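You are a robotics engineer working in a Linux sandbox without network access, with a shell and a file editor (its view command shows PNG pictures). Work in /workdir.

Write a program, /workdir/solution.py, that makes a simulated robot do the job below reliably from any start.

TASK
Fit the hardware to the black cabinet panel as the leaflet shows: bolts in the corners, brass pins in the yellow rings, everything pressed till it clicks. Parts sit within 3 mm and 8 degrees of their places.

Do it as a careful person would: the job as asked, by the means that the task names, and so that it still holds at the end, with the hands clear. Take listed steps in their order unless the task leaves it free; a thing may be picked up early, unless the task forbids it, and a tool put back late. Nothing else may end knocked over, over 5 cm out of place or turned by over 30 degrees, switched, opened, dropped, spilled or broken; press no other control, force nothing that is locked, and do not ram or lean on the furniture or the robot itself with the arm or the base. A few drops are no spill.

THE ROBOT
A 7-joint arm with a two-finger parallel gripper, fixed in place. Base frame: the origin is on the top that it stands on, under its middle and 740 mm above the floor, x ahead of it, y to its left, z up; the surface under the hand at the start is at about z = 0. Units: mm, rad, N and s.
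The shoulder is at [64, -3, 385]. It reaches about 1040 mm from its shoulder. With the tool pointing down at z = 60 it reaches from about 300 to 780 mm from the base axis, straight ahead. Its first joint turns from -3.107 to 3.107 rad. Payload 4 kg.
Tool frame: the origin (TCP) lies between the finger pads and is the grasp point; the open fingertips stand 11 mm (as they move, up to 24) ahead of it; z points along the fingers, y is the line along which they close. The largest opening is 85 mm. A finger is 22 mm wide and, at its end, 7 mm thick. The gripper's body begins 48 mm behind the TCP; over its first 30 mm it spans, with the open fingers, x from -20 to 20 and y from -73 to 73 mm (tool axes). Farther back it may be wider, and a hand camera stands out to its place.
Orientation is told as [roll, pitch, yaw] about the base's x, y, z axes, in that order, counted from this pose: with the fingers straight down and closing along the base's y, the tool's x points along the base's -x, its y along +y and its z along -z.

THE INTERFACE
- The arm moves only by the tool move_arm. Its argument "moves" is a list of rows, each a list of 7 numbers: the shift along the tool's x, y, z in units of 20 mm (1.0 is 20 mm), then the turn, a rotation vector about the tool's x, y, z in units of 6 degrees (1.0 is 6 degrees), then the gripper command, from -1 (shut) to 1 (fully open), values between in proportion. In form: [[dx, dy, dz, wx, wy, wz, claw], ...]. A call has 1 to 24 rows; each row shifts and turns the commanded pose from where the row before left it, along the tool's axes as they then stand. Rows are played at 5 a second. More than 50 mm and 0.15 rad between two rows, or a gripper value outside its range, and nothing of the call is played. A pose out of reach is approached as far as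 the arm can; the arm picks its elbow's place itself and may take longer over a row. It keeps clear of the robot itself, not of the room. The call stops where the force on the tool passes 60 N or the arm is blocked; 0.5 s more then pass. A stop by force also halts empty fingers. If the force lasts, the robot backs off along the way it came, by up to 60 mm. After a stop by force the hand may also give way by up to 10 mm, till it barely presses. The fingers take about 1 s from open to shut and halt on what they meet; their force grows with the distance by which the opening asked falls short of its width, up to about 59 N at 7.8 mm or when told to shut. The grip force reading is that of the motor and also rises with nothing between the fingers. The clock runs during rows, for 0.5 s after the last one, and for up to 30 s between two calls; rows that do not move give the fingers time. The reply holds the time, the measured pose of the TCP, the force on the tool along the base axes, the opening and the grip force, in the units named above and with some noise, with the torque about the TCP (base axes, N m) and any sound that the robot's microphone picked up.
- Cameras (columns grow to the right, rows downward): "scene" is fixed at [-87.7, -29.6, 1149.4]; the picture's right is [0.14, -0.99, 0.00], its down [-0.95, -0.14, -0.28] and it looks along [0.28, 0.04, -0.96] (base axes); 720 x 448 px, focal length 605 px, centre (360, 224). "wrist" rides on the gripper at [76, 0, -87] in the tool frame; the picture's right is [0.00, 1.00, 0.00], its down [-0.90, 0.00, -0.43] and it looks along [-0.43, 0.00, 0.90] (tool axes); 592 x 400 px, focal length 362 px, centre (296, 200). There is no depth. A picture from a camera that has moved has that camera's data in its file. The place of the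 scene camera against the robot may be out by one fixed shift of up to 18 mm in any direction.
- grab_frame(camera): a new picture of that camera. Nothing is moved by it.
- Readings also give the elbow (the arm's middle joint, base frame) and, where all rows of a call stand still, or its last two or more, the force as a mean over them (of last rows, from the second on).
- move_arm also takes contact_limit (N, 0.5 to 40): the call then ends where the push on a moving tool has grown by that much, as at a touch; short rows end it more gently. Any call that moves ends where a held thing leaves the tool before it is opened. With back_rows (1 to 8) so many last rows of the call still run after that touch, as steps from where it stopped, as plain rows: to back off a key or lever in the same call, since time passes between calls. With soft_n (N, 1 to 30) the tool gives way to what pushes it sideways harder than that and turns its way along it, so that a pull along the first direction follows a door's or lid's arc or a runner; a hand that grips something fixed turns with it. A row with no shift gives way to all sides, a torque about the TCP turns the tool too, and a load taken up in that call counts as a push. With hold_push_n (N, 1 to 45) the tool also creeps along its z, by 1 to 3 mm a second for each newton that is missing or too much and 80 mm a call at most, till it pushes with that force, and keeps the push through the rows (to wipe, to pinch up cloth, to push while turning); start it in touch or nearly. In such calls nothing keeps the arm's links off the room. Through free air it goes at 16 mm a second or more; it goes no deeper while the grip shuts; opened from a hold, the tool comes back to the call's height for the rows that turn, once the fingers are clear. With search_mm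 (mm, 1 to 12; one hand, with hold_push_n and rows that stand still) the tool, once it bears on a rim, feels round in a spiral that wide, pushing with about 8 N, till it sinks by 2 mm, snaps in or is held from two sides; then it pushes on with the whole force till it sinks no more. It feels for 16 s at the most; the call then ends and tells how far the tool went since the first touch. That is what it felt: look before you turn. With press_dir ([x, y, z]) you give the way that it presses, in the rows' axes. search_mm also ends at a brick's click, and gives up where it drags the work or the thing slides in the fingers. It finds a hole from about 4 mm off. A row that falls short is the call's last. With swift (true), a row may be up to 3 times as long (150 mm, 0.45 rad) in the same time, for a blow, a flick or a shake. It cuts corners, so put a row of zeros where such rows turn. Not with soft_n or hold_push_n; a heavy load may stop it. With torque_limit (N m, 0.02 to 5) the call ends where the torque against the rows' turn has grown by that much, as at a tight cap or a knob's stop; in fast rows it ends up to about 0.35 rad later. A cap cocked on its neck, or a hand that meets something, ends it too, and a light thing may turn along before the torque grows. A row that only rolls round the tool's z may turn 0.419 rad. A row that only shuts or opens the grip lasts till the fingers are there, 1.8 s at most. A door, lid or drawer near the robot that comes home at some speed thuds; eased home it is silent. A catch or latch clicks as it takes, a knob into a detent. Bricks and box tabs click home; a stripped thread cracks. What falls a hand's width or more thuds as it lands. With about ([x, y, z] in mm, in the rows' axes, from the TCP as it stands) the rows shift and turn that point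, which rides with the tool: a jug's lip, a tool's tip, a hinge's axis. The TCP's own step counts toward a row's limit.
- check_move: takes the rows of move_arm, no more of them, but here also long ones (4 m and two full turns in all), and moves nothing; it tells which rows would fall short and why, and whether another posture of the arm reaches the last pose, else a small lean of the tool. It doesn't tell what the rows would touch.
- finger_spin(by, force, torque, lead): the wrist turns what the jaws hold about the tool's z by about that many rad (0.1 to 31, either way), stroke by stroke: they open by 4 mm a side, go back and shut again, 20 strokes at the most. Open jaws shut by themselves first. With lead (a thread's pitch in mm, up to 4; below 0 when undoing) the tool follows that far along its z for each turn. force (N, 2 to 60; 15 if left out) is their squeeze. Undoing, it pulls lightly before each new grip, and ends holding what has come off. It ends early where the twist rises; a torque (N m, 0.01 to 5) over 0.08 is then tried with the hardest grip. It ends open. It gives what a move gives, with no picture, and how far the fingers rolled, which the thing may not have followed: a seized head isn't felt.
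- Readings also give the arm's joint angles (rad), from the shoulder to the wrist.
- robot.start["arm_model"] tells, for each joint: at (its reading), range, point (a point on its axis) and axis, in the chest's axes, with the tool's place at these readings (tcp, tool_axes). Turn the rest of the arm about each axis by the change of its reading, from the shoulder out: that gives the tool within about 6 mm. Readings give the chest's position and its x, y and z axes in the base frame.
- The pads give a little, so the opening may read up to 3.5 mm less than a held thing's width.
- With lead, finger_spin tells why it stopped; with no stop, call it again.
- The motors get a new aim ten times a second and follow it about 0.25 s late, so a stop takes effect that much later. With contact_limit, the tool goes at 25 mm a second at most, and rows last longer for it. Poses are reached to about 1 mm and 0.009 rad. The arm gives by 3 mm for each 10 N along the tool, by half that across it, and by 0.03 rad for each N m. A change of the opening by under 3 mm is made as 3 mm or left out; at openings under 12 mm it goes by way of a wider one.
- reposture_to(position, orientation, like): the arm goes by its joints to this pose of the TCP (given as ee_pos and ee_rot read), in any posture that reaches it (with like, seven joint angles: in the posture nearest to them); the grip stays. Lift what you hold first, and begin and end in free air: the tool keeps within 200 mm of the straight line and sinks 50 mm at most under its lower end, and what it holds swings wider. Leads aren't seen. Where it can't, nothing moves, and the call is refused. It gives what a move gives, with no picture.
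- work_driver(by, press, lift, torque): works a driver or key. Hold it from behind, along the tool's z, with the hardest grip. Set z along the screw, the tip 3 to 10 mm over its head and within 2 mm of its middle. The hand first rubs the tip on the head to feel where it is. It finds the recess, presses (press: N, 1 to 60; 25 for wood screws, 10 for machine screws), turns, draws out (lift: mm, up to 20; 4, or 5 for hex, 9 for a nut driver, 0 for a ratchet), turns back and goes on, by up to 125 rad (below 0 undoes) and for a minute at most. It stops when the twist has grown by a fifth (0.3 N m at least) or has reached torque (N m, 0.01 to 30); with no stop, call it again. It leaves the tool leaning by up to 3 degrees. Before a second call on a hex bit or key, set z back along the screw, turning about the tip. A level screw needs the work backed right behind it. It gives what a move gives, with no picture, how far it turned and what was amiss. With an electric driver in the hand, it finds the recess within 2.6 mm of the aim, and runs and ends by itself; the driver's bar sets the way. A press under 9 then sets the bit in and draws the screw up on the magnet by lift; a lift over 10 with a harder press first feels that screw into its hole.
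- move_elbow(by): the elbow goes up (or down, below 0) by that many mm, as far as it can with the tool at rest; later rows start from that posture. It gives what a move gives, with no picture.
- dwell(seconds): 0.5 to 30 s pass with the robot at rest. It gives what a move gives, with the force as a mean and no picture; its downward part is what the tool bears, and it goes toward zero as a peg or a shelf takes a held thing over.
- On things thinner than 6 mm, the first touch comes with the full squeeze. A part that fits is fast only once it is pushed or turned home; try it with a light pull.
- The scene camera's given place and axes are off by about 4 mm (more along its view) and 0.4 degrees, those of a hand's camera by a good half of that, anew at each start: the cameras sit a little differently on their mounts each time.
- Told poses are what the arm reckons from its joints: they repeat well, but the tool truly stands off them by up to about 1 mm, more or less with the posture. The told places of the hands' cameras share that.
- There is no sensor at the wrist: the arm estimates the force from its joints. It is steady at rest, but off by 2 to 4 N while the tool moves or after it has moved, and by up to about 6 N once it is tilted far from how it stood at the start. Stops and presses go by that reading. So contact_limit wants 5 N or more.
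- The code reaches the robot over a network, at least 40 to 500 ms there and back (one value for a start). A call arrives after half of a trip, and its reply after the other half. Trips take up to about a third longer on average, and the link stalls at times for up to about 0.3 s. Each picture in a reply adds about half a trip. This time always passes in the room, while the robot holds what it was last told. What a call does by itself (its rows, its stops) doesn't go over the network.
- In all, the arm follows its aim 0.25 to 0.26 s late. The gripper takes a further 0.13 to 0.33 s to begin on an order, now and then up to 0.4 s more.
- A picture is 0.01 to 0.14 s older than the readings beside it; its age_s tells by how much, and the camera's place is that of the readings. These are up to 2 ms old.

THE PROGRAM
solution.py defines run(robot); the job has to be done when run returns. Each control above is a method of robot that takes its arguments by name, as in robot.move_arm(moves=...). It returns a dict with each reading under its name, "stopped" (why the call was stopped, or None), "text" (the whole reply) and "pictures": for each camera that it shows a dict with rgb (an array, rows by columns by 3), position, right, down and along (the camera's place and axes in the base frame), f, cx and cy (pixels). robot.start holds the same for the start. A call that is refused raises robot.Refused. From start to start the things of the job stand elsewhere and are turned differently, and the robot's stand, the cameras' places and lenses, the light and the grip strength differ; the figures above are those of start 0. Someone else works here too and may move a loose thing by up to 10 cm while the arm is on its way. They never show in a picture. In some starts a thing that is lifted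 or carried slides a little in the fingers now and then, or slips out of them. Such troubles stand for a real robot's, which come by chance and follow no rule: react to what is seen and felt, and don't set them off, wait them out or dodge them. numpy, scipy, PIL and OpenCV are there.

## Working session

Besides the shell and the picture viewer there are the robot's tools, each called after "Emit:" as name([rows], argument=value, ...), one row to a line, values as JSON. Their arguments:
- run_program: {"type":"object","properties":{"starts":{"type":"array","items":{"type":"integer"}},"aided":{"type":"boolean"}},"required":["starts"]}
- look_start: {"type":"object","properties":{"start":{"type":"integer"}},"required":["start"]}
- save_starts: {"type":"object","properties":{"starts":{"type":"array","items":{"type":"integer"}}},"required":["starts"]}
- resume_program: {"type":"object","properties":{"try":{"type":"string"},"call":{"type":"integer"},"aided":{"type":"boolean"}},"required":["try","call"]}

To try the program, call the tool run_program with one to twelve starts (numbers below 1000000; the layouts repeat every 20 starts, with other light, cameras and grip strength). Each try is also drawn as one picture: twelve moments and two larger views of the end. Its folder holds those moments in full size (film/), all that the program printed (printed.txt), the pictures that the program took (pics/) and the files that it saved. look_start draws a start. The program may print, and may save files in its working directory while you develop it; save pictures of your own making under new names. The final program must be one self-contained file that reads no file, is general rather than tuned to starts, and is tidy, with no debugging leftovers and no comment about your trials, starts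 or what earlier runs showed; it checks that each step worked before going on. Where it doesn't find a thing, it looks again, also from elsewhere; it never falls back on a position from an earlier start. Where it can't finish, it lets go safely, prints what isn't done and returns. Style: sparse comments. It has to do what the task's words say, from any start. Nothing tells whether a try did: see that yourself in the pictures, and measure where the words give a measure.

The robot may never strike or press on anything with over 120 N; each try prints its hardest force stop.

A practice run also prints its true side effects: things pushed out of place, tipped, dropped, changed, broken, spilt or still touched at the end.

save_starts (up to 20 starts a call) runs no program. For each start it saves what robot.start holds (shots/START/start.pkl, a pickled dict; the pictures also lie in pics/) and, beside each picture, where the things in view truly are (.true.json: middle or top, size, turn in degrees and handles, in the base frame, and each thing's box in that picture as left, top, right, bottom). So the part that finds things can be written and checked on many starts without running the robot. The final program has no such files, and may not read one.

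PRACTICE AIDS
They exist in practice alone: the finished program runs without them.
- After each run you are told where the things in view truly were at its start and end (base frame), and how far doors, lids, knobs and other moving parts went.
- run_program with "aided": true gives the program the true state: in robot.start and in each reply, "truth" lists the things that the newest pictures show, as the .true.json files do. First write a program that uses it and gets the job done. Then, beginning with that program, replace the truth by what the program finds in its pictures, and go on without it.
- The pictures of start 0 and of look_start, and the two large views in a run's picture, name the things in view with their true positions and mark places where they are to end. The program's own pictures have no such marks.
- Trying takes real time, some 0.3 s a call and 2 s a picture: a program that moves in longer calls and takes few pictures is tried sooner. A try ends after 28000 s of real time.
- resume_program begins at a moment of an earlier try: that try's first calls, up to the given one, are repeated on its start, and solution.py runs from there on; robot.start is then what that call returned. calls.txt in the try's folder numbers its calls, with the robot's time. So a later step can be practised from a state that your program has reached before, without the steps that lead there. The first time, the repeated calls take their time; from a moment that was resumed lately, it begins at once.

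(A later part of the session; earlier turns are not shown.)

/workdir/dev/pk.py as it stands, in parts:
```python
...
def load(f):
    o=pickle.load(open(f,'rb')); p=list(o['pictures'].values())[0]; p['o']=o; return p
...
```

```bash
cd /workdir && cat dev/hand0.py dev/survey0.py dev/pk.py && ls runs && ls runs/015_start1 && du -sh runs && df -h .
```

```text
class Hand:
    def __init__(self, robot):
        self.robot = robot
        self.kin = Kinematics(robot.start)
        self.claw = 1.0
        self.read(robot.start)
        self.aim = self.T

    def read(self, reply):
        self.reply = reply
        self.T = pose(reply["ee_pos"], Rotation.from_euler("xyz", reply["ee_rot"]).as_matrix() @ DOWN)
        self.q = np.array(reply["joint angles"])
        self.gap = reply["finger_gap"]
        self.force = np.array(reply.get("mean force", reply["force"]))
        return reply

    def play(self, poses, **options):
        rows, at = [], self.aim
        for T in poses:
            D = inv(at) @ T
            rows.append([float(v) for v in (*D[:3, 3] / 20, *turn_of(D[:3, :3]) / (6 * DEG), self.claw)])
            at = T
        for i in range(0, len(rows), 24):
            reply = self.read(self.robot.move_arm(moves=rows[i:i + 24], **options))
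            if reply["stopped"] or "out of reach" in reply["text"]:
                print('STOP',extra(reply))
                self.aim = self.T
                return False
        self.aim = at
        return True

    def steps(self, A, B, step=45):
        d, a = apart(A, B)
        n = int(max(1, np.ceil(d / step), np.ceil(a / 0.14)))
        return [between(A, B, (i + 1) / n) for i in range(n)]

    def line(self, T, step=45, **options):
        return self.play(self.steps(self.aim, T, step), **options)

    def grip(self, gap):
        self.claw = gap / 42.5 - 1
        self.play([self.aim])

    def travel(self, T, height=170):
        A = shifted(self.aim, EZ * max(0, height - self.aim[2, 3]))
        B = shifted(T, EZ * max(0, height - T[2, 3]))
        qa, qb = self.q, self.kin.solve(B)
        assert qb is not None, 'unreachable'
        Fa, Fb = self.kin.forward(qa), self.kin.forward(qb)
        path = []
        for t in np.linspace(0, 1, 41):
            F = self.kin.forward(qa + (qb - qa) * t)
            p = F[:3, 3] + (A - Fa)[:3, 3] * (1 - t) + (B - Fb)[:3, 3] * t
            p[2] = A[2, 3] * (1 - t) + B[2, 3] * t
            path.append(pose(p, F[:3, :3]))
        path[-1] = B
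        poses = self.steps(self.aim, A)
        for P, N in zip(path[1:], path[2:] + [None]):
            if N is None or apart(poses[-1], N)[0] > 45 or apart(poses[-1], N)[1] > 0.14:
                poses += self.steps(poses[-1], P)
        return self.play(poses + self.steps(B, T))

    def snap(self, name, cam='wrist'):
        import pickle
        o = self.robot.grab_frame(camera=cam)
        o['T'] = self.T; o['gap'] = self.gap; o['q'] = self.q
        pickle.dump(o, open(f'{name}.pkl', 'wb'))
        return o

    def sh(self, tag):
        o = self.reply
        print(tag, o['time'], o['ee_pos'], 'err', np.round(self.T[:3,3]-self.aim[:3,3],1), round(apart(self.T,self.aim)[1],3), 'F', self.force, 'gap', o['finger_gap'], o['grip_force'], o['stopped'] or '', extra(o) or '')

def extra(o):
    return [l for l in o['text'].split('\n') if l.split(':')[0] not in ('mean force','time','ee_pos','ee_rot','force','ft_torque','finger_gap','grip_force','joint angles','elbow','chest position','chest axes',"joints allow a turn about the tool's z of")]
PAN={0: [330, 70, -90], 1: [318, -148, -135], 2: [330, 20, -90], 3: [330, -130, -90], 4: [330, 70, -90], 5: [330, 70, -90], 6: [277, -189, -135], 7: [330, 120, -90], 8: [330, -130, -90], 9: [330, 170, -90], 10: [330, -130, -90], 11: [330, -130, -90], 12: [330, -130, -90], 13: [330, 70, -90], 14: [330, 170, -90], 15: [330, 170, -90], 16: [330, -130, -90], 17: [330, -130, -90], 18: [330, 170, -90], 19: [330, 20, -90]}
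EE=[[251.4, 377.0, 305.3], [311.6, -301.1, 307.6], [543.3, -10.4, 329.8], [528.3, 207.3, 284.7], [279.6, 481.7, 269.9], [540.8, -52.5, 259.4], [377.5, 195.7, 266.7], [176.8, 404.8, 280.1], [588.6, -77.6, 261.8], [512.5, 127.4, 299.0], [589.2, -118.1, 265.5], [583.0, -75.7, 271.8], [537.1, 301.2, 277.1], [306.0, 326.2, 359.3], [540.5, -54.1, 291.6], [470.9, 351.7, 344.8], [514.7, -174.9, 298.7], [363.2, 249.6, 293.4], [107.7, 446.5, 304.1], [490.5, -233.0, 348.3]]
def view_pose(h,obst,target,dist,toward,spread=(0,12,24,36),yaws=None):
    best=(np.inf,None); hand=np.concatenate([finger_boxes(85),body_boxes(85)])
    c=[]
    for off in spread:
        for az in (np.arange(8)*45*DEG if off else [0]):
            d=turn(np.array([np.cos(az),np.sin(az),0])*off*DEG)@toward
            for yaw in (yaws if yaws is not None else np.arange(24)*15*DEG):
                z=-d; x=np.array([-np.sin(yaw),np.cos(yaw),0]); x=unit(x-z*(x@z))
                C=pose(target+d*dist,np.array([x,np.cross(z,x),z]).T); T=C@inv(CAMERA)
                s=h.kin.strain(T)
                if np.isfinite(s): c.append((off/10+s+0.3*np.abs(h.kin.solve(T)-h.q).max()+0.5*abs(np.sin(yaw-h.pyaw)),len(c),T))
    for cost,_,T in sorted(c):
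        if clearance(placed(T,hand),obst)>20: return T
def run(robot):
    h=Hand(robot)
    s=int(np.argmin(np.linalg.norm(np.array(EE)-robot.start['ee_pos'],axis=1)))
    P=flat(*PAN[s][:2],0,PAN[s][2]*DEG); h.pyaw=PAN[s][2]*DEG+np.pi/2
    leaf=placed(P@pose((0,160,0),turn(EX*-27*DEG)),block(-320,320,0,100,0,300))
    obst=np.concatenate([ROBOT_STAND,leaf,[block(-2000,2000,-2000,2000,-50,70)]])
    h.line(shifted(h.aim,EZ*(380-h.aim[2,3])))
    T=view_pose(h,obst,np.array([330,0,33.]),520,EZ); h.travel(T,380); h.snap('over')
    for k,(X,Y) in enumerate([(500,80),(340,80),(170,80),(0,80),(-170,80),(-340,80),(-500,80),(-500,-130),(-340,-130),(-170,-130),(0,-130),(170,-130),(340,-130),(500,-130)]):
        T=view_pose(h,obst,carry(P,(X,Y,15)),330,EZ)
        if T is None: print('none',X,Y); continue
        h.travel(T,200); h.snap(f's{k:02d}')
    for k,(yaw,tilt) in enumerate([(90,0),(180,0),(270,0),(90,25),(270,25)]):
        d=-(tool_axes(yaw*DEG+h.pyaw,(25.4-tilt*2)*DEG)@CAMERA[:3,2])
        T=view_pose(h,obst,carry(P,(0,0,33)),220,d,yaws=[yaw*DEG+h.pyaw+e for e in (0,.3,-.3)])
        if T is None: print('none',yaw,tilt); continue
        h.travel(T,170); h.snap(f'c{k}')
    print('layout',s,np.round(h.q,1))
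import pickle,numpy as np,cv2,sys,glob,os
from PIL import Image
def load(f):
    o=pickle.load(open(f,'rb')); p=list(o['pictures'].values())[0]; p['o']=o; return p
def bright(rgb,g=0.75):
    a=rgb.astype(np.float32); hi=np.percentile(a,99.7); return (np.clip(a/hi,0,1)**g*255).astype(np.uint8)
def sheet(imgs,cols,out,names=None):
    h=max(i.shape[0] for i in imgs); w=max(i.shape[1] for i in imgs)
    W=np.zeros((h*((len(imgs)+cols-1)//cols),w*cols,3),np.uint8)
    for k,i in enumerate(imgs):
        if i.ndim==2: i=np.dstack([i]*3)
        i=np.ascontiguousarray(i)
        if names: cv2.putText(i,str(names[k]),(3,14),0,0.5,(255,0,255),1)
        W[(k//cols)*h:(k//cols)*h+i.shape[0],(k%cols)*w:(k%cols)*w+i.shape[1]]=i
    Image.fromarray(W).save(out)
if __name__=='__main__':
    d,cols,sc,half=sys.argv[1],int(sys.argv[2]),float(sys.argv[3]),int(sys.argv[4])
    I=[];N=[]
    for pat in sys.argv[5:]:
        for f in sorted(glob.glob(f'{d}/{pat}.pkl')):
            r=load(f)['rgb']
            if half: r=r[max(0,200-half):200+half,max(0,296-half):296+half]
            I.append(cv2.resize(bright(r),None,fx=sc,fy=sc,interpolation=cv2.INTER_CUBIC)); N.append(os.path.basename(f)[:-4])
    sheet(I,cols,'/tmp/a.png',N)
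002_start1
003_start2
004_start0
005_start0
006_start0
007_start0
008_start0
009_start0
010_start0
011_start0
012_start0
013_start0
014_start0
015_start1
015_start2
c0.pkl
c1.pkl
c2.pkl
c3.pkl
c4.pkl
calls.txt
film
film.png
over.pkl
pics
printed.txt
s00.pkl
s01.pkl
s02.pkl
s03.pkl
s04.pkl
s05.pkl
s06.pkl
s07.pkl
s08.pkl
s09.pkl
s10.pkl
s11.pkl
s12.pkl
s13.pkl
solution.py
237M	runs
Filesystem      Size  Used Avail Use% Mounted on
/dev/vda        252G  1.7G   80G   3% /
```

View /workdir/start0/pics/000_scene.png

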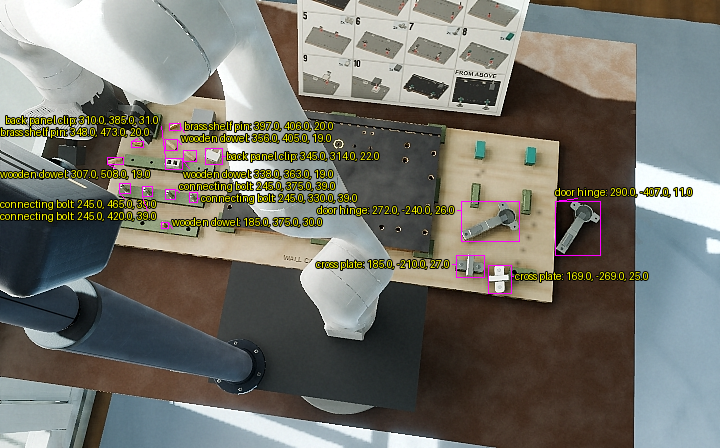

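```bash
cd /workdir && python3 dev/pk.py runs/015_start2 4 0.75 0 'over' 's*' && ls runs/004_start0 runs/003_start2 | head -100
```

```text
runs/003_start2:
all.pkl
calls.txt
film
film.png
l0_0.pkl
l0_1.pkl
l0_2.pkl
l0_3.pkl
l1_0.pkl
l1_1.pkl
l1_2.pkl
l1_3.pkl
l2_0.pkl
l2_1.pkl
l2_2.pkl
l2_3.pkl
pics
printed.txt
solution.py

runs/004_start0:
bolt_0.pkl
bolt_90.pkl
bolt_s.pkl
bolt_t.pkl
calls.txt
clip_-45.pkl
clip_0.pkl
clip_120.pkl
clip_60.pkl
clip_s.pkl
clip_t.pkl
clipb_0.pkl
clipb_90.pkl
clipb_s.pkl
clipb_t.pkl
cover_-90.pkl
cover_0.pkl
cover_s.pkl
cover_t.pkl
film
film.png
hanger_-45.pkl
hanger_0.pkl
hanger_120.pkl
hanger_60.pkl
hanger_s.pkl
hanger_t.pkl
hcover_0.pkl
hcover_90.pkl
hcover_s.pkl
hcover_t.pkl
hinge_-120.pkl
hinge_-60.pkl
hinge_0.pkl
hinge_60.pkl
hinge_s.pkl
hinge_t.pkl
hingeb_-90.pkl
hingeb_0.pkl
hingeb_60.pkl
hingeb_s.pkl
hingeb_t.pkl
pics
pin_0.pkl
pin_90.pkl
pin_s.pkl
pin_t.pkl
plate_-120.pkl
plate_-60.pkl
plate_0.pkl
plate_s.pkl
plate_t.pkl
plateb_-120.pkl
plateb_-60.pkl
plateb_s.pkl
plateb_t.pkl
printed.txt
solution.py
top0.pkl
top1.pkl
top2.pkl
top3.pkl
top4.pkl
```

View /tmp/a.png

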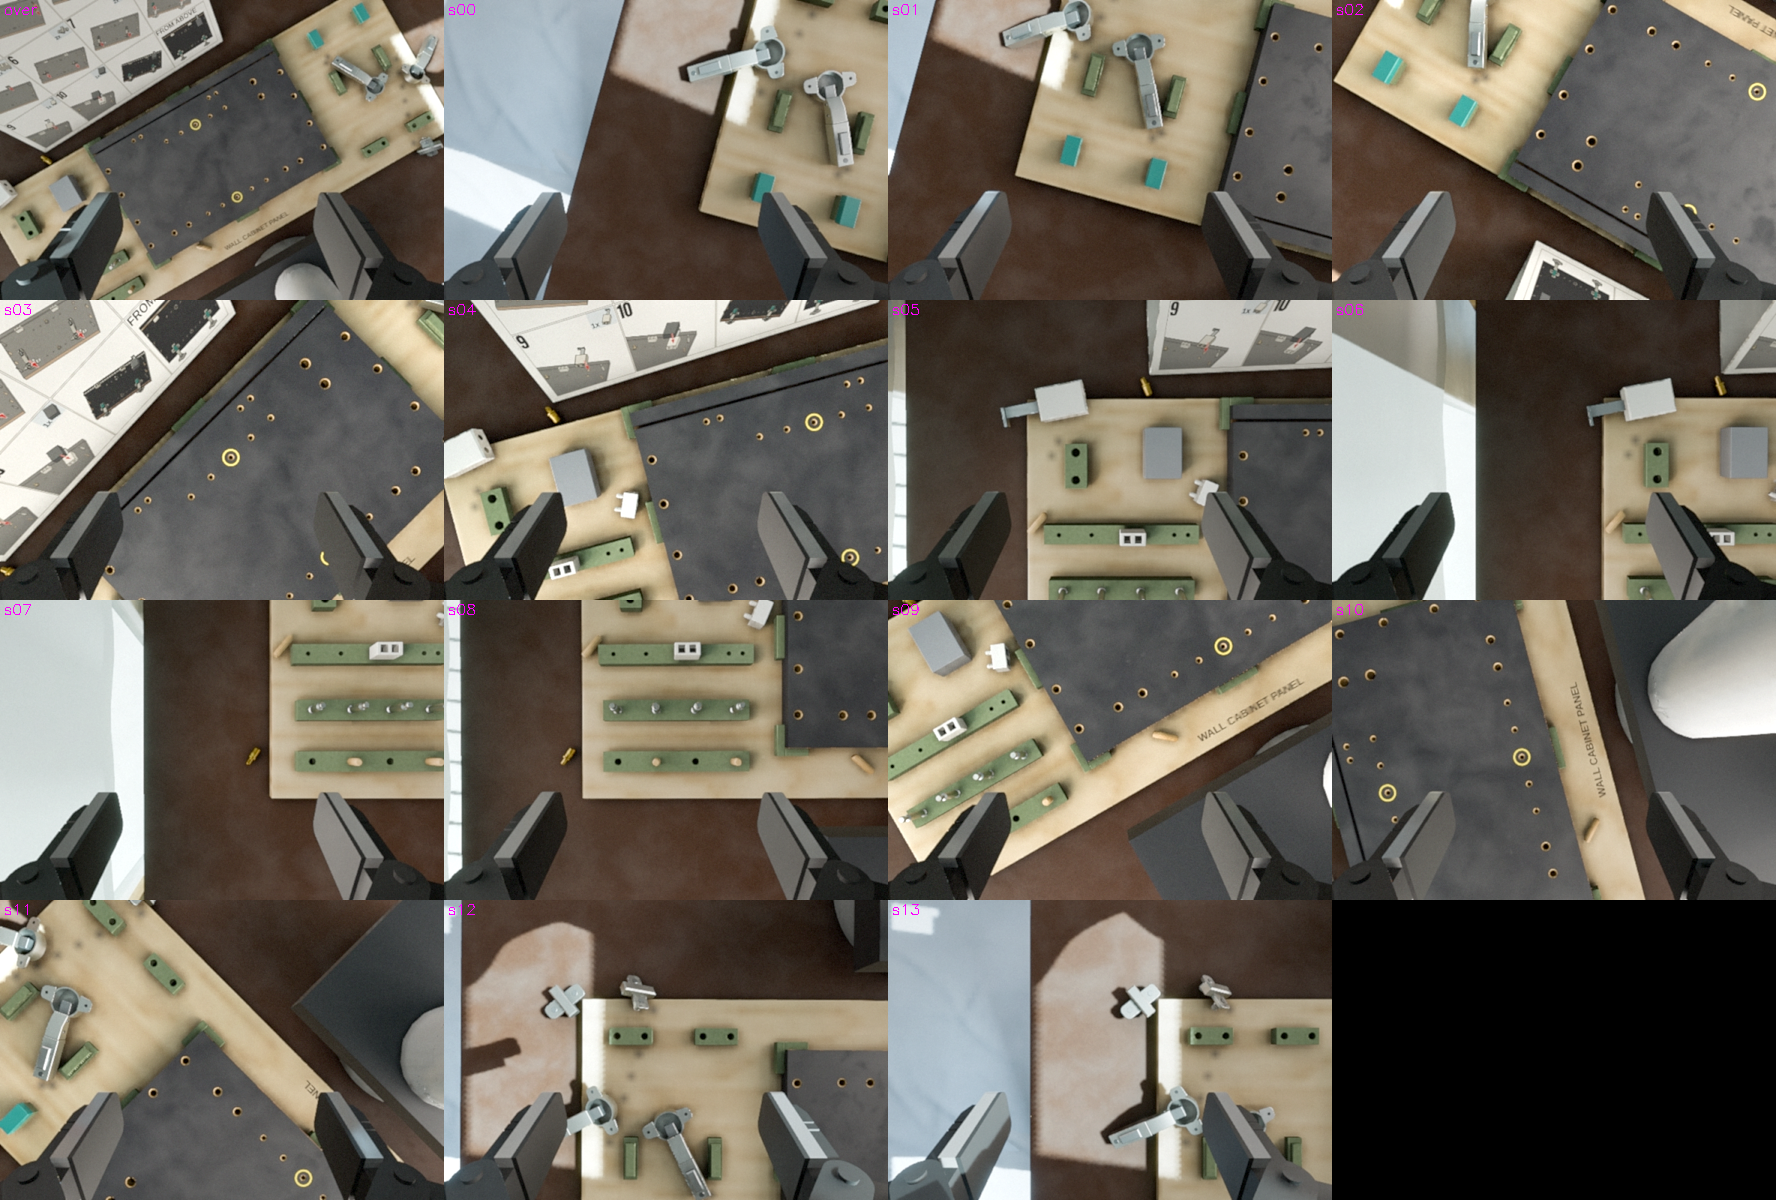

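Emit:
run_program(starts=[100,103,104,105,106,107,108,109,110], aided=true)

```text
start 100: the program ran to its end; ended at 75 s after 45 calls; force stops 0; side effects: none; picture: runs/016_start100/film.png
truly, at the start (base frame, mm): wooden dowel middle [307.0, 508.0, 19.0], turned 25.0 degrees; wooden dowel middle [356.0, 405.0, 19.0], turned -33.0 degrees; wooden dowel middle [338.0, 363.0, 19.0], turned -30.0 degrees; connecting bolt middle [245.0, 465.0, 39.0], turned -90.0 degrees; connecting bolt middle [245.0, 420.0, 39.0], turned -90.0 degrees; connecting bolt middle [245.0, 375.0, 39.0], turned -90.0 degrees; connecting bolt middle [245.0, 330.0, 39.0], turned -90.0 degrees; brass shelf pin middle [348.0, 473.0, 20.0], turned -19.0 degrees; brass shelf pin middle [397.0, 406.0, 20.0], turned 53.0 degrees; back panel clip middle [310.0, 385.0, 31.0], turned -90.0 degrees; back panel clip middle [345.0, 314.0, 22.0], turned -105.0 degrees; cross plate middle [185.0, -210.0, 27.0], turned -90.0 degrees; cross plate middle [169.0, -269.0, 25.0], turned -174.0 degrees; door hinge middle [272.0, -240.0, 26.0], turned 32.0 degrees; door hinge middle [290.0, -407.0, 11.0], turned 63.0 degrees; hinge cover middle [423.0, -210.0, 32.0], turned -90.0 degrees
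truly, at the end (base frame, mm): wooden dowel middle [307.0, 508.0, 19.0], turned 25.0 degrees; wooden dowel middle [356.0, 405.0, 19.0], turned -33.0 degrees; wooden dowel middle [338.0, 363.0, 19.0], turned -30.0 degrees; connecting bolt middle [245.0, 465.0, 39.0], turned -90.0 degrees; connecting bolt middle [245.0, 420.0, 39.0], turned -90.0 degrees; connecting bolt middle [245.0, 375.0, 39.0], turned -90.0 degrees; connecting bolt middle [245.0, 330.0, 39.0], turned -90.0 degrees; brass shelf pin middle [348.0, 473.0, 20.0], turned -19.0 degrees; brass shelf pin middle [397.0, 406.0, 20.0], turned 53.0 degrees; back panel clip middle [310.0, 385.0, 31.0], turned -90.0 degrees; back panel clip middle [345.0, 314.0, 22.0], turned -105.0 degrees; cross plate middle [185.0, -210.0, 27.0], turned -90.0 degrees; cross plate middle [169.0, -269.0, 25.0], turned -174.0 degrees; door hinge middle [272.0, -240.0, 26.0], turned 32.0 degrees; door hinge middle [290.0, -407.0, 11.0], turned 63.0 degrees; hinge cover middle [423.0, -210.0, 32.0], turned -90.0 degrees
layout 16 [0.6 0.6 0.4 2.3 0.4 0.5 1.1]

start 103: the program ran to its end; ended at 85 s after 45 calls; force stops 0; side effects: none; picture: runs/016_start103/film.png
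truly, at the start (base frame, mm): wooden dowel middle [383.0, 100.0, 19.0], turned 44.0 degrees; connecting bolt middle [245.0, 265.0, 39.0], turned -90.0 degrees; connecting bolt middle [245.0, 220.0, 39.0], turned -90.0 degrees; connecting bolt middle [245.0, 175.0, 39.0], turned -90.0 degrees; connecting bolt middle [245.0, 130.0, 39.0], turned -90.0 degrees; brass shelf pin middle [463.0, 120.0, 20.0], turned -72.0 degrees; back panel clip middle [310.0, 185.0, 31.0], turned -90.0 degrees; back panel clip middle [339.0, 101.0, 22.0], turned 28.0 degrees; cross plate middle [185.0, -410.0, 27.0], turned -90.0 degrees; cross plate middle [93.0, -541.0, 10.0], turned 52.0 degrees; door hinge middle [301.0, -410.0, 28.0], turned -90.0 degrees; door hinge middle [271.0, -546.0, 26.0], turned 47.0 degrees; hinge cover middle [423.0, -410.0, 32.0], turned -90.0 degrees; hinge cover middle [423.0, -510.0, 32.0], turned -90.0 degrees; wall hanger middle [448.0, 264.0, 29.0], turned 141.0 degrees; hanger cover middle [405.0, 150.0, 25.0], turned -90.0 degrees
truly, at the end (base frame, mm): connecting bolt middle [245.0, 265.0, 39.0], turned -90.0 degrees; connecting bolt middle [245.0, 220.0, 39.0], turned -90.0 degrees; connecting bolt middle [245.0, 175.0, 39.0], turned -90.0 degrees; connecting bolt middle [245.0, 130.0, 39.0], turned -90.0 degrees; back panel clip middle [310.0, 185.0, 31.0], turned -90.0 degrees; back panel clip middle [339.0, 101.0, 22.0], turned 28.0 degrees; cross plate middle [185.0, -410.0, 27.0], turned -90.0 degrees; cross plate middle [93.0, -541.0, 10.0], turned 52.0 degrees; door hinge middle [301.0, -410.0, 28.0], turned -90.0 degrees; door hinge middle [271.0, -546.0, 26.0], turned 47.0 degrees; hinge cover middle [423.0, -410.0, 32.0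], turned -90.0 degrees; hinge cover middle [423.0, -510.0, 32.0], turned -90.0 degrees; wall hanger middle [448.0, 264.0, 29.0], turned 141.0 degrees; hanger cover middle [405.0, 150.0, 25.0], turned -90.0 degrees; cabinet panel middle [330.0, -130.0, 24.0], turned -90.0 degrees; hardware kit board middle [305.0, -130.0, 15.0], turned -90.0 degrees
layout 6 [ 0.3  0.7  0.6  2.  -0.1  0.8  1.2]

start 104: the program ran to its end; ended at 71 s after 43 calls; force stops 0; side effects: none; picture: runs/016_start104/film.png
truly, at the start (base frame, mm): wooden dowel middle [359.0, 392.0, 19.0], turned 34.0 degrees; wooden dowel middle [464.0, 339.0, 19.0], turned -59.0 degrees; wooden dowel middle [352.0, 337.0, 19.0], turned -106.0 degrees; wooden dowel middle [325.0, 299.0, 19.0], turned -51.0 degrees; connecting bolt middle [245.0, 465.0, 39.0], turned -90.0 degrees; connecting bolt middle [245.0, 420.0, 39.0], turned -90.0 degrees; connecting bolt middle [245.0, 375.0, 39.0], turned -90.0 degrees; connecting bolt middle [245.0, 330.0, 39.0], turned -90.0 degrees; brass shelf pin middle [239.0, 506.0, 20.0], turned 163.0 degrees; brass shelf pin middle [192.0, 528.0, 5.0], turned 161.0 degrees; back panel clip middle [310.0, 385.0, 31.0], turned -90.0 degrees; back panel clip middle [369.0, 309.0, 22.0], turned -4.0 degrees; cross plate middle [173.0, -383.0, 18.0], turned 87.0 degrees; door hinge middle [301.0, -210.0, 28.0], turned -90.0 degrees; hinge cover middle [423.0, -210.0, 32.0], turned -90.0 degrees; hinge cover middle [423.0, -310.0, 32.0], turned -90.0 degrees
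truly, at the end (base frame, mm): wooden dowel middle [359.0, 392.0, 19.0], turned 34.0 degrees; wooden dowel middle [464.0, 339.0, 19.0], turned -59.0 degrees; wooden dowel middle [352.0, 337.0, 19.0], turned -106.0 degrees; wooden dowel middle [325.0, 299.0, 19.0], turned -51.0 degrees; connecting bolt middle [245.0, 465.0, 39.0], turned -90.0 degrees; connecting bolt middle [245.0, 420.0, 39.0], turned -90.0 degrees; connecting bolt middle [245.0, 375.0, 39.0], turned -90.0 degrees; connecting bolt middle [245.0, 330.0, 39.0], turned -90.0 degrees; brass shelf pin middle [239.0, 506.0, 20.0], turned 163.0 degrees; brass shelf pin middle [192.0, 528.0, 5.0], turned 161.0 degrees; back panel clip middle [310.0, 385.0, 31.0], turned -90.0 degrees; back panel clip middle [369.0, 309.0, 22.0], turned -4.0 degrees; cross plate middle [294.0, -406.0, 10.0], turned -169.0 degrees; cross plate middle [173.0, -383.0, 18.0], turned 87.0 degrees; door hinge middle [301.0, -210.0, 28.0], turned -90.0 degrees; door hinge middle [301.0, -310.0, 28.0], turned -90.0 degrees
layout 17 [0.7 0.6 0.5 2.3 0.2 0.5 1.3]

start 105: the program ran to its end; ended at 86 s after 44 calls; force stops 0; side effects: none; picture: runs/016_start105/film.png
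truly, at the start (base frame, mm): wooden dowel middle [313.0, 505.0, 19.0], turned -15.0 degrees; wooden dowel middle [438.0, 443.0, 19.0], turned -11.0 degrees; wooden dowel middle [312.0, 294.0, 19.0], turned -57.0 degrees; connecting bolt middle [245.0, 465.0, 39.0], turned -90.0 degrees; connecting bolt middle [245.0, 420.0, 39.0], turned -90.0 degrees; connecting bolt middle [245.0, 375.0, 39.0], turned -90.0 degrees; connecting bolt middle [245.0, 330.0, 39.0], turned -90.0 degrees; brass shelf pin middle [383.0, 418.0, 20.0], turned 69.0 degrees; brass shelf pin middle [459.0, 349.0, 20.0], turned -101.0 degrees; back panel clip middle [310.0, 385.0, 31.0], turned -90.0 degrees; back panel clip middle [349.0, 373.0, 22.0], turned -101.0 degrees; cross plate middle [185.0, -210.0, 27.0], turned -90.0 degrees; cross plate middle [145.0, -323.0, 25.0], turned 83.0 degrees; door hinge middle [263.0, -207.0, 26.0], turned -173.0 degrees; door hinge middle [276.0, -371.0, 20.0], turned 21.0 degrees; hinge cover middle [423.0, -210.0, 32.0], turned -90.0 degrees
truly, at the end (base frame, mm): wooden dowel middle [313.0, 505.0, 19.0], turned -15.0 degrees; back panel clip middle [310.0, 385.0, 31.0], turned -90.0 degrees; cross plate middle [185.0, -210.0, 27.0], turned -90.0 degrees; cross plate middle [145.0, -323.0, 25.0], turned 83.0 degrees; door hinge middle [263.0, -207.0, 26.0], turned -173.0 degrees; door hinge middle [276.0, -371.0, 20.0], turned 21.0 degrees; hinge cover middle [423.0, -210.0, 32.0], turned -90.0 degrees; hinge cover middle [423.0, -310.0, 32.0], turned -90.0 degrees; cabinet panel middle [330.0, 70.0, 24.0], turned -90.0 degrees; hardware kit board middle [305.0, 70.0, 15.0], turned -90.0 degrees; hardware leaflet middle [608.0, 83.0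, 133.0], turned -90.0 degrees
layout 0 [ 1.2  0.7  0.5  2.  -0.1  0.9  1.1]

start 106: the program ran to its end; ended at 75 s after 43 calls; force stops 0; side effects: none; picture: runs/016_start106/film.png
truly, at the start (base frame, mm): wooden dowel middle [659.0, 128.0, 19.0], turned -86.0 degrees; wooden dowel middle [645.0, 107.0, 19.0], turned -6.0 degrees; wooden dowel middle [549.0, 46.0, 19.0], turned -147.0 degrees; connecting bolt middle [537.0, 191.0, 39.0], turned -135.0 degrees; connecting bolt middle [506.0, 159.0, 39.0], turned -135.0 degrees; connecting bolt middle [474.0, 127.0, 39.0], turned -135.0 degrees; connecting bolt middle [442.0, 95.0, 39.0], turned -135.0 degrees; brass shelf pin middle [635.0, 147.0, 20.0], turned -63.0 degrees; brass shelf pin middle [614.0, 119.0, 20.0], turned -72.0 degrees; back panel clip middle [527.0, 88.0, 31.0], turned -135.0 degrees; back panel clip middle [486.0, 48.0, 31.0], turned -135.0 degrees; cross plate middle [18.0, -244.0, 27.0], turned -135.0 degrees; cross plate middle [-110.0, -284.0, 10.0], turned 69.0 degrees; door hinge middle [100.0, -326.0, 28.0], turned -135.0 degrees; door hinge middle [-17.0, -364.0, 26.0], turned -93.0 degrees; hinge cover middle [186.0, -412.0, 32.0], turned -135.0 degrees
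truly, at the end (base frame, mm): wooden dowel middle [400.0, 138.0, 30.0], turned -135.0 degrees; connecting bolt middle [537.0, 191.0, 39.0], turned -135.0 degrees; connecting bolt middle [506.0, 159.0, 39.0], turned -135.0 degrees; connecting bolt middle [474.0, 127.0, 39.0], turned -135.0 degrees; connecting bolt middle [442.0, 95.0, 39.0], turned -135.0 degrees; back panel clip middle [527.0, 88.0, 31.0], turned -135.0 degrees; back panel clip middle [486.0, 48.0, 31.0], turned -135.0 degrees; cross plate middle [18.0, -244.0, 27.0], turned -135.0 degrees; cross plate middle [-110.0, -284.0, 10.0], turned 69.0 degrees; door hinge middle [100.0, -326.0, 28.0], turned -135.0 degrees; door hinge middle [-17.0, -364.0, 26.0], turned -93.0 degrees; hinge cover middle [186.0, -412.0, 32.0], turned -135.0 degrees; hinge cover middle [115.0, -483.0, 32.0], turned -135.0 degrees; wall hanger middle [704.0, 93.0, 29.0], turned -56.0 degrees; hanger cover middle [569.0, -4.0, 25.0], turned -135.0 degrees; hardware kit board middle [301.0, -131.0, 15.0], turned -135.0 degrees
truly, parts that move: balcony door turns from 0 (shut) to 80 (open) degrees: 0 at the start, 0 to 0 on the way, 0 at the end
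STOP ['stops so far: 1', 'stopped in row 7: the arm was blocked; the commanded pose is now the measured one']
STOP ["out of reach, approached as far as the arm can: row 3 (row 3: the arm would meet the robot's body; short by 8.0 mm and 0.122 rad)", 'stops so far: 1']
layout 9 [1.1 0.8 0.3 1.7 0.  1.1 0.8]

start 107: the program ran to its end; ended at 79 s after 44 calls; force stops 0; side effects: none; picture: runs/016_start107/film.png
truly, at the start (base frame, mm): wooden dowel middle [355.0, 444.0, 19.0], turned -68.0 degrees; wooden dowel middle [447.0, 481.0, 19.0], turned 33.0 degrees; wooden dowel middle [180.0, 153.0, 19.0], turned 77.0 degrees; wooden dowel middle [348.0, 419.0, 19.0], turned -45.0 degrees; connecting bolt middle [245.0, 515.0, 39.0], turned -90.0 degrees; connecting bolt middle [245.0, 470.0, 39.0], turned -90.0 degrees; connecting bolt middle [245.0, 425.0, 39.0], turned -90.0 degrees; connecting bolt middle [245.0, 380.0, 39.0], turned -90.0 degrees; brass shelf pin middle [341.0, 529.0, 20.0], turned 118.0 degrees; brass shelf pin middle [144.0, 585.0, 5.0], turned 44.0 degrees; back panel clip middle [310.0, 435.0, 31.0], turned -90.0 degrees; back panel clip middle [341.0, 369.0, 22.0], turned 107.0 degrees; cross plate middle [269.0, -229.0, 25.0], turned -18.0 degrees; cross plate middle [98.0, -248.0, 10.0], turned -16.0 degrees; door hinge middle [301.0, -160.0, 28.0], turned -90.0 degrees; door hinge middle [250.0, -336.0, 21.0], turned -173.0 degrees
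truly, at the end (base frame, mm): wooden dowel middle [180.0, 153.0, 19.0], turned 77.0 degrees; back panel clip middle [341.0, 369.0, 22.0], turned 107.0 degrees; cross plate middle [269.0, -229.0, 25.0], turned -18.0 degrees; cross plate middle [98.0, -248.0, 10.0], turned -16.0 degrees; door hinge middle [301.0, -160.0, 28.0], turned -90.0 degrees; door hinge middle [250.0, -336.0, 21.0], turned -173.0 degrees; hinge cover middle [423.0, -160.0, 32.0], turned -90.0 degrees; hinge cover middle [423.0, -260.0, 32.0], turned -90.0 degrees; wall hanger middle [469.0, 415.0, 29.0], turned -179.0 degrees; hanger cover middle [405.0, 400.0, 25.0], turned -90.0 degrees; cabinet panel middle [330.0, 120.0, 24.0], turned -90.0 degrees; hardware kit board middle [305.0, 120.0, 15.0], turned -90.0 degrees; hardware leaflet middle [608.0, 110.0, 133.0], turned -89.0 degrees
layout 7 [ 1.2  0.8  0.5  1.8 -0.1  1.   1. ]

start 108: the program ran to its end; ended at 77 s after 45 calls; force stops 0; side effects: none; picture: runs/016_start108/film.png
truly, at the start (base frame, mm): wooden dowel middle [458.0, 195.0, 19.0], turned 65.0 degrees; wooden dowel middle [261.0, 298.0, 19.0], turned -45.0 degrees; brass shelf pin middle [228.0, 290.0, 20.0], turned 90.0 degrees; back panel clip middle [342.0, 188.0, 22.0], turned -102.0 degrees; back panel clip middle [344.0, 120.0, 22.0], turned -45.0 degrees; cross plate middle [185.0, -410.0, 27.0], turned -90.0 degrees; cross plate middle [305.0, -585.0, 21.0], turned 47.0 degrees; door hinge middle [282.0, -439.0, 26.0], turned 44.0 degrees; door hinge middle [169.0, -597.0, 11.0], turned 64.0 degrees; hinge cover middle [423.0, -410.0, 32.0], turned -90.0 degrees; hinge cover middle [423.0, -510.0, 32.0], turned -90.0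 degrees; wall hanger middle [460.0, 270.0, 32.0], turned 67.0 degrees; hanger cover middle [405.0, 150.0, 25.0], turned -90.0 degrees; hardware leaflet middle [598.0, -117.0, 133.0], turned -93.0 degrees; cabinet panel middle [330.0, -130.0, 24.0], turned -90.0 degrees; hardware kit board middle [305.0, -130.0, 15.0], turned -90.0 degrees
truly, at the end (base frame, mm): wooden dowel middle [458.0, 195.0, 19.0], turned 65.0 degrees; wooden dowel middle [261.0, 298.0, 19.0], turned -45.0 degrees; brass shelf pin middle [228.0, 290.0, 20.0], turned 90.0 degrees; back panel clip middle [342.0, 188.0, 22.0], turned -102.0 degrees; cross plate middle [185.0, -410.0, 27.0], turned -90.0 degrees; cross plate middle [305.0, -585.0, 21.0], turned 47.0 degrees; door hinge middle [282.0, -439.0, 26.0], turned 44.0 degrees; door hinge middle [169.0, -597.0, 11.0], turned 64.0 degrees; hinge cover middle [423.0, -410.0, 32.0], turned -90.0 degrees; hinge cover middle [423.0, -510.0, 32.0], turned -90.0 degrees; wall hanger middle [460.0, 270.0, 32.0], turned 67.0 degrees; hanger cover middle [405.0, 150.0, 25.0], turned -90.0 degrees; cabinet panel middle [330.0, -130.0, 24.0], turned -90.0 degrees; hardware kit board middle [305.0, -130.0, 15.0], turned -90.0 degrees; hardware leaflet middle [598.0, -117.0, 133.0], turned -93.0 degrees
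layout 16 [0.6 0.6 0.4 2.3 0.4 0.5 1.1]

start 109: the program ran to its end; ended at 73 s after 43 calls; force stops 0; side effects: none; picture: runs/016_start109/film.png
truly, at the start (base frame, mm): wooden dowel middle [187.0, 618.0, 4.0], turned 89.0 degrees; wooden dowel middle [132.0, 578.0, 4.0], turned 167.0 degrees; wooden dowel middle [364.0, 401.0, 19.0], turned -53.0 degrees; wooden dowel middle [430.0, 387.0, 19.0], turned -91.0 degrees; back panel clip middle [350.0, 482.0, 22.0], turned 83.0 degrees; back panel clip middle [310.0, 428.0, 31.0], turned -90.0 degrees; cross plate middle [180.0, -286.0, 10.0], turned 5.0 degrees; cross plate middle [132.0, -206.0, 17.0], turned -167.0 degrees; door hinge middle [301.0, -110.0, 28.0], turned -90.0 degrees; door hinge middle [272.0, -186.0, 26.0], turned 94.0 degrees; hinge cover middle [423.0, -110.0, 32.0], turned -90.0 degrees; hinge cover middle [423.0, -210.0, 32.0], turned -90.0 degrees; wall hanger middle [488.0, 603.0, 18.0], turned -37.0 degrees; hanger cover middle [405.0, 450.0, 25.0], turned -90.0 degrees; hardware leaflet middle [591.0, 89.0, 133.0], turned -90.0 degrees; cabinet panel middle [330.0, 170.0, 24.0], turned -90.0 degrees
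truly, at the end (base frame, mm): wooden dowel middle [187.0, 618.0, 4.0], turned 89.0 degrees; wooden dowel middle [132.0, 578.0, 4.0], turned 167.0 degrees; wooden dowel middle [364.0, 401.0, 19.0], turned -53.0 degrees; wooden dowel middle [430.0, 387.0, 19.0], turned -91.0 degrees; back panel clip middle [350.0, 482.0, 22.0], turned 83.0 degrees; back panel clip middle [310.0, 428.0, 31.0], turned -90.0 degrees; cross plate middle [180.0, -286.0, 10.0], turned 5.0 degrees; cross plate middle [132.0, -206.0, 17.0], turned -167.0 degrees; door hinge middle [301.0, -110.0, 28.0], turned -90.0 degrees; door hinge middle [272.0, -186.0, 26.0], turned 94.0 degrees; hinge cover middle [423.0, -110.0, 32.0], turned -90.0 degrees; hinge cover middle [423.0, -210.0, 32.0], turned -90.0 degrees; wall hanger middle [488.0, 603.0, 18.0], turned -37.0 degrees; hanger cover middle [405.0, 450.0, 25.0], turned -90.0 degrees; cabinet panel middle [330.0, 170.0, 24.0], turned -90.0 degrees; hardware kit board middle [305.0, 170.0, 15.0], turned -90.0 degrees
layout 12 [0.7 0.6 0.6 2.3 0.2 0.5 1.3]

start 110: the program ran to its end; ended at 85 s after 43 calls; force stops 0; side effects: none; picture: runs/016_start110/film.png
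truly, at the start (base frame, mm): wooden dowel middle [388.0, 124.0, 19.0], turned -91.0 degrees; connecting bolt middle [245.0, 265.0, 39.0], turned -90.0 degrees; connecting bolt middle [245.0, 220.0, 39.0], turned -90.0 degrees; connecting bolt middle [245.0, 175.0, 39.0], turned -90.0 degrees; connecting bolt middle [245.0, 130.0, 39.0], turned -90.0 degrees; back panel clip middle [310.0, 185.0, 31.0], turned -90.0 degrees; back panel clip middle [310.0, 128.0, 31.0], turned -90.0 degrees; cross plate middle [93.0, -522.0, 10.0], turned -137.0 degrees; cross plate middle [227.0, -601.0, 10.0], turned -35.0 degrees; door hinge middle [301.0, -410.0, 28.0], turned -90.0 degrees; door hinge middle [301.0, -510.0, 28.0], turned -90.0 degrees; hinge cover middle [423.0, -410.0, 32.0], turned -90.0 degrees; hinge cover middle [423.0, -510.0, 32.0], turned -90.0 degrees; wall hanger middle [464.0, 180.0, 29.0], turned -159.0 degrees; hanger cover middle [358.0, 182.0, 25.0], turned -12.0 degrees; hardware leaflet middle [599.0, -148.0, 133.0], turned -89.0 degrees
truly, at the end (base frame, mm): wooden dowel middle [388.0, 124.0, 19.0], turned -91.0 degrees; connecting bolt middle [245.0, 265.0, 39.0], turned -90.0 degrees; connecting bolt middle [245.0, 220.0, 39.0], turned -90.0 degrees; connecting bolt middle [245.0, 175.0, 39.0], turned -90.0 degrees; connecting bolt middle [245.0, 130.0, 39.0], turned -90.0 degrees; back panel clip middle [310.0, 185.0, 31.0], turned -90.0 degrees; back panel clip middle [310.0, 128.0, 31.0], turned -90.0 degrees; cross plate middle [93.0, -522.0, 10.0], turned -137.0 degrees; cross plate middle [227.0, -601.0, 10.0], turned -35.0 degrees; door hinge middle [301.0, -410.0, 28.0], turned -90.0 degrees; door hinge middle [301.0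, -510.0, 28.0], turned -90.0 degrees; hinge cover middle [423.0, -410.0, 32.0], turned -90.0 degrees; hinge cover middle [423.0, -510.0, 32.0], turned -90.0 degrees; wall hanger middle [464.0, 180.0, 29.0], turned -159.0 degrees; hanger cover middle [358.0, 182.0, 25.0], turned -12.0 degrees; cabinet panel middle [330.0, -130.0, 24.0], turned -90.0 degrees
STOP ['stops so far: 1', 'stopped in row 6: the arm was blocked (hand on something outside); the commanded pose is now the measured one']
STOP ['the forearm leant on something, up to 30 N', 'stops so far: 2', 'stopped in row 5: the arm was blocked (hand on something outside); the commanded pose is now the measured one']
layout 19 [ 0.3  0.7 -0.6  2.   0.7  1.   0.3]
```

```bash
cat /tmp/mon.txt | awk 'NR%3==0'
```

```text
14:29:10 17 19 0.02
14:29:40 37 24 0.21
14:30:10 21 24 0.13
```

View /workdir/runs/016_start110/film.png

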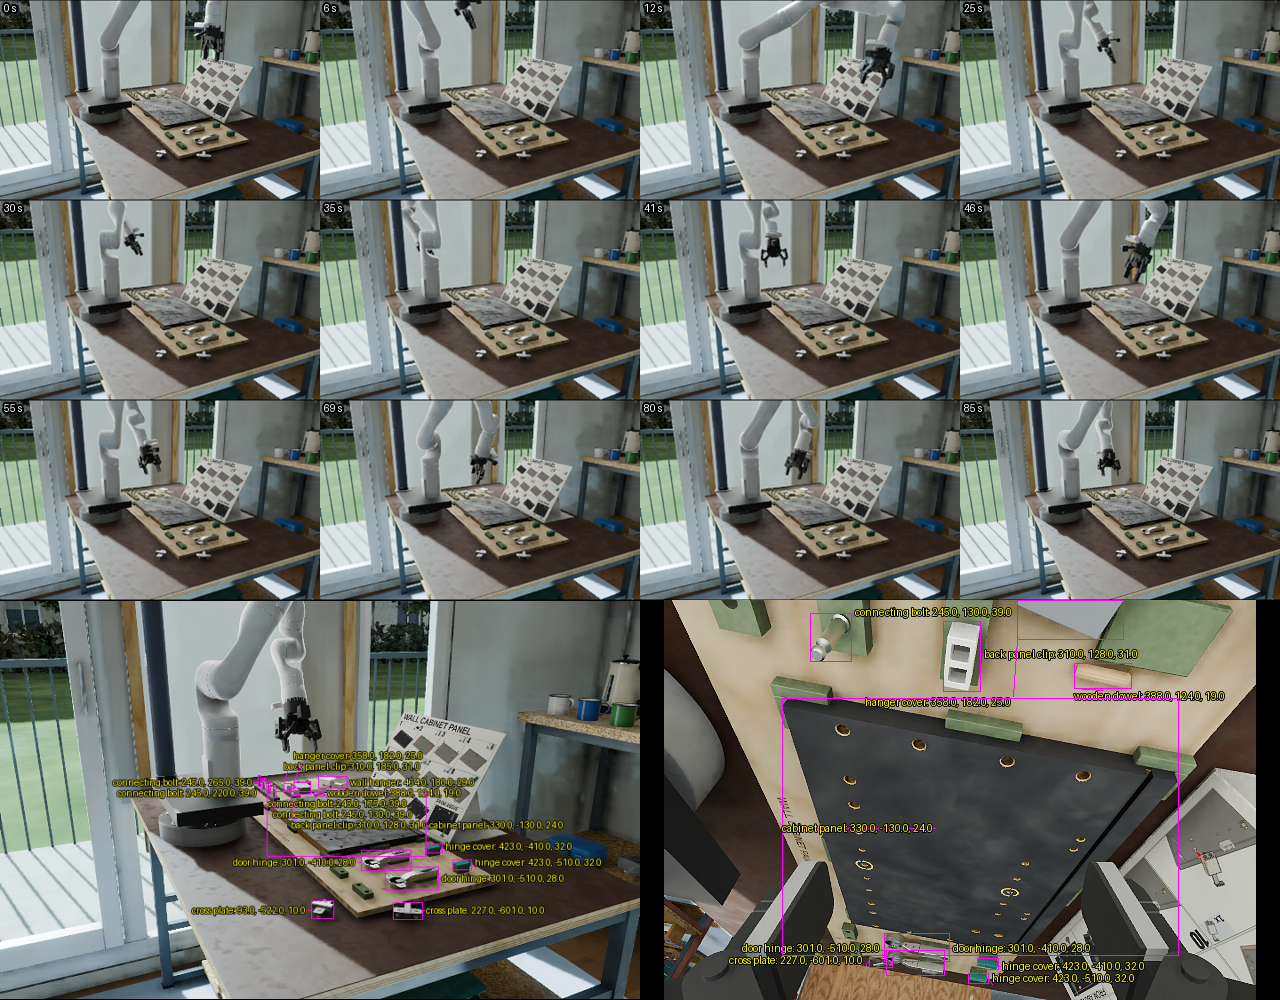

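```bash
cd /workdir && cat runs/016_start110/calls.txt | cut -c1-200 | head -50; ls runs/016_start110/film; cat runs/016_start106/calls.txt | cut -c1-200 | grep -n -i -E "stop|block|reach"
```

```text
1 1.1 s move_arm
2 6.3 s move_arm
3 6.6 s grab_frame
4 12.0 s move_arm
5 12.3 s grab_frame
6 14.5 s move_arm
7 14.8 s grab_frame
8 17.2 s move_arm
9 17.5 s grab_frame
10 20.1 s move_arm
11 20.4 s grab_frame
12 24.6 s move_arm
13 24.8 s grab_frame
14 27.1 s move_arm
15 27.4 s grab_frame
16 29.7 s move_arm
17 30.0 s grab_frame
18 31.9 s move_arm
19 32.2 s grab_frame
20 34.6 s move_arm
21 35.0 s grab_frame
22 37.1 s move_arm
23 37.4 s grab_frame
24 40.7 s move_arm
25 41.0 s grab_frame
26 43.4 s move_arm
27 43.6 s grab_frame
28 46.4 s move_arm
29 46.7 s grab_frame
30 48.9 s move_arm
31 49.2 s grab_frame
32 54.5 s move_arm
33 54.8 s grab_frame
34 57.9 s move_arm
35 58.1 s grab_frame
36 63.4 s move_arm
37 63.7 s grab_frame
38 69.4 s move_arm
39 73.8 s move_arm
40 74.1 s grab_frame
41 79.8 s move_arm
42 84.2 s move_arm
43 84.4 s grab_frame
00_0s.png
01_6s.png
02_12s.png
03_25s.png
04_30s.png
05_35s.png
06_41s.png
07_46s.png
08_55s.png
09_69s.png
10_80s.png
11_85s.png
```

```bash
cd /workdir && cat > /tmp/q.py <<'E'
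import sys; sys.path.insert(0,'dev')
from pk import *
for d in ['runs/016_start110','runs/016_start106']:
    for n in ['over']+[f's{k:02d}' for k in range(14)]+[f'c{k}' for k in range(5)]:
        try: p=load(f'{d}/{n}.pkl')
        except: continue
        o=p['o']; print(n,np.round(o['T'][:3,3]),np.round(p['position']),np.round(p['along'],2),np.round(o['q'],1))
E
python3 /tmp/q.py; python3 dev/pk.py runs/016_start110 4 0.6 0 's0[3-9]' 's10'
```

```text
over [304.  15. 442.] [331.  -0. 553.] [ 0.  0. -1.] [ 0.3 -0.4 -0.1  2.1  0.3  1.2 -1.1]
s00 [ 439. -472.  234.] [ 409. -480.  344.] [ 0. -0. -1.] [-0.6  1.1  0.4  0.8  0.   1.5 -2.1]
s01 [ 440. -312.  234.] [ 410. -320.  345.] [ 0.  0. -1.] [-0.3  0.8  0.4  1.3  0.   1.3 -2.3]
s02 [ 437. -135.  234.] [ 410. -150.  346.] [ 0.  0. -1.] [ 0.1  0.7  0.3  1.6  0.1  1.2 -2.4]
s03 [418.  50. 234.] [410.  20. 345.] [-0. -0. -1.] [ 0.5  0.5  0.1  1.9  0.3  1.  -2.4]
s04 [381. 198. 234.] [411. 190. 345.] [-0. -0. -1.] [ 0.8  0.3 -0.1  2.3  0.9  0.6 -2. ]
s05 [380. 360. 233.] [411. 360. 345.] [-0.  0. -1.] [ 0.9  0.5 -0.2  1.9  0.9  0.7 -1.8]
s06 [387. 452. 245.] [416. 460. 355.] [ 0.02 -0.09 -1.  ] [ 1.   0.7 -0.3  1.5  0.8  1.  -1.7]
s07 [338. 450. 241.] [370. 453. 352.] [-0.01 -0.07 -1.  ] [ 1.1  0.7 -0.3  1.6  0.7  1.1 -1.9]
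s08 [170. 359. 232.] [200. 361. 344.] [ 0.01 -0.02 -1.  ] [ 1.4  0.5 -0.3  2.1  0.8  0.9 -2.3]
s09 [174. 204. 235.] [200. 191. 347.] [ 0.01 -0.02 -1.  ] [ 1.4  0.3 -0.3  2.3  0.6  0.9 -2.6]
s10 [209.  49. 239.] [200.  22. 351.] [ 0.01 -0.02 -1.  ] [ 0.9  0.3  0.1  2.4  0.3  0.9 -2.8]
s11 [ 224. -129.  243.] [ 200. -149.  355.] [ 0.02 -0.02 -1.  ] [ 0.3  0.2  0.5  2.4  0.4  0.8 -2.5]
s12 [ 234. -321.  247.] [ 202. -319.  358.] [ 0.02 -0.02 -1.  ] [-0.4  0.6  0.6  1.8  0.   1.1 -2.2]
s13 [ 234. -481.  251.] [ 202. -478.  362.] [ 0.01 -0.02 -1.  ] [-0.7  0.8  0.6  1.3 -0.   1.2 -2. ]
c0 [312.  47. 198.] [320.  20. 311.] [ 0.01 -0.02 -1.  ] [ 0.9  0.4  0.2  2.4  0.6  0.6 -2.5]
c1 [340.  73. 191.] [399.  98. 287.] [-0.27 -0.31 -0.91] [ 0.7  0.5 -0.   2.3  0.7  0.7 -1.5]
c2 [322. -12. 200.] [321.  21. 311.] [ 0.01 -0.02 -1.  ] [-1.2  0.7 -1.1  2.3  0.3  0.6  1.6]
c3 [317. -84. 168.] [ 323. -188.  218.] [ 0.    0.75 -0.66] [-0.9  0.5 -0.2  2.3 -0.5  0.6 -0.2]
c4 [328. 121. 164.] [321. 226. 210.] [ 0.01 -0.78 -0.63] [ 0.3  0.7 -0.6  2.   0.7  1.   0.3]
over [303. -15. 441.] [330.   1. 553.] [ 0.   -0.01 -1.  ] [-0.3 -0.4  0.1  2.1 -0.3  1.2  1.1]
s00 [ 379. -330.  233.] [ 410. -330.  345.] [ 0. -0. -1.] [-0.7  0.5  0.4  2.  -1.   0.7  1.9]
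s01 [ 380. -178.  234.] [ 410. -170.  346.] [-0. -0. -1.] [-0.6  0.3  0.3  2.3 -1.   0.6  2. ]
s02 [388. -21. 234.] [410.   1. 345.] [-0.   -0.01 -1.  ] [-0.3  0.3  0.1  2.4 -1.   0.6  2.1]
s03 [437. 155. 233.] [410. 170. 345.] [-0.  0. -1.] [ 0.1  0.7 -0.1  1.6 -0.2  1.2  2.5]
s04 [440. 340. 233.] [409. 341. 345.] [-0.   -0.01 -1.  ] [ 0.5  0.9 -0.2  1.1 -0.1  1.5  2.5]
s05 [439. 502. 234.] [409. 510. 345.] [-0.  0. -1.] [ 0.7  1.1 -0.2  0.6 -0.2  1.6  2.1]
s06 [413. 551. 242.] [397. 582. 353.] [-0.04 -0.08 -1.  ] [ 0.7  1.  -0.2  0.9 -0.3  1.3  1.5]
s07 [227. 660. 232.] [198. 670. 344.] [-0.01 -0.02 -1.  ] [ 1.1  1.2 -0.3  0.5 -0.2  1.5  1.7]
s08 [230. 507. 234.] [200. 509. 346.] [-0.01 -0.02 -1.  ] [ 0.9  0.9 -0.3  1.2 -0.2  1.3  2.1]
s09 [233. 337. 237.] [203. 339. 349.] [-0.01 -0.02 -1.  ] [ 0.6  0.6 -0.3  1.7 -0.2  1.1  2.3]
s10 [232. 153. 241.] [206. 170. 353.] [-0.01 -0.02 -1.  ] [ 0.1  0.3 -0.2  2.2 -0.3  0.9  2.5]
s11 [224. -29. 244.] [209.  -0. 355.] [-0.01 -0.02 -1.  ] [-0.4  0.3  0.1  2.3 -0.3  1.   2.9]
s12 [ 184. -188.  247.] [ 212. -170.  358.] [-0.01 -0.02 -1.  ] [-1.   0.2  0.6  2.4 -0.6  0.9  2.6]
s13 [ 182. -333.  249.] [ 215. -330.  361.] [-0.01 -0.02 -1.  ] [-1.1  0.4  0.7  2.2 -0.9  0.9  2.4]
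c0 [315. 198. 197.] [326. 170. 309.] [-0.01 -0.02 -1.  ] [ 1.8  1.   1.4  2.  -0.6  1.  -1.4]
c1 [295. 177. 198.] [326. 170. 309.] [-0.01 -0.02 -1.  ] [ 1.9  0.6  1.2  2.5 -0.5  0.2 -0.7]
c2 [296. 172. 198.] [331. 174. 308.] [-0.05 -0.07 -1.  ] [ 1.9  0.6  1.2  2.5 -0.5  0.3 -0.6]
c3 [326.  67. 157.] [320. -37. 205.] [-0.    0.77 -0.64] [ 0.4  0.7  0.9  2.4 -1.1  1.1 -0.3]
c4 [326. 273. 158.] [321. 378. 207.] [-0.   -0.76 -0.64] [1.1 0.8 0.3 1.7 0.  1.1 0.8]
```

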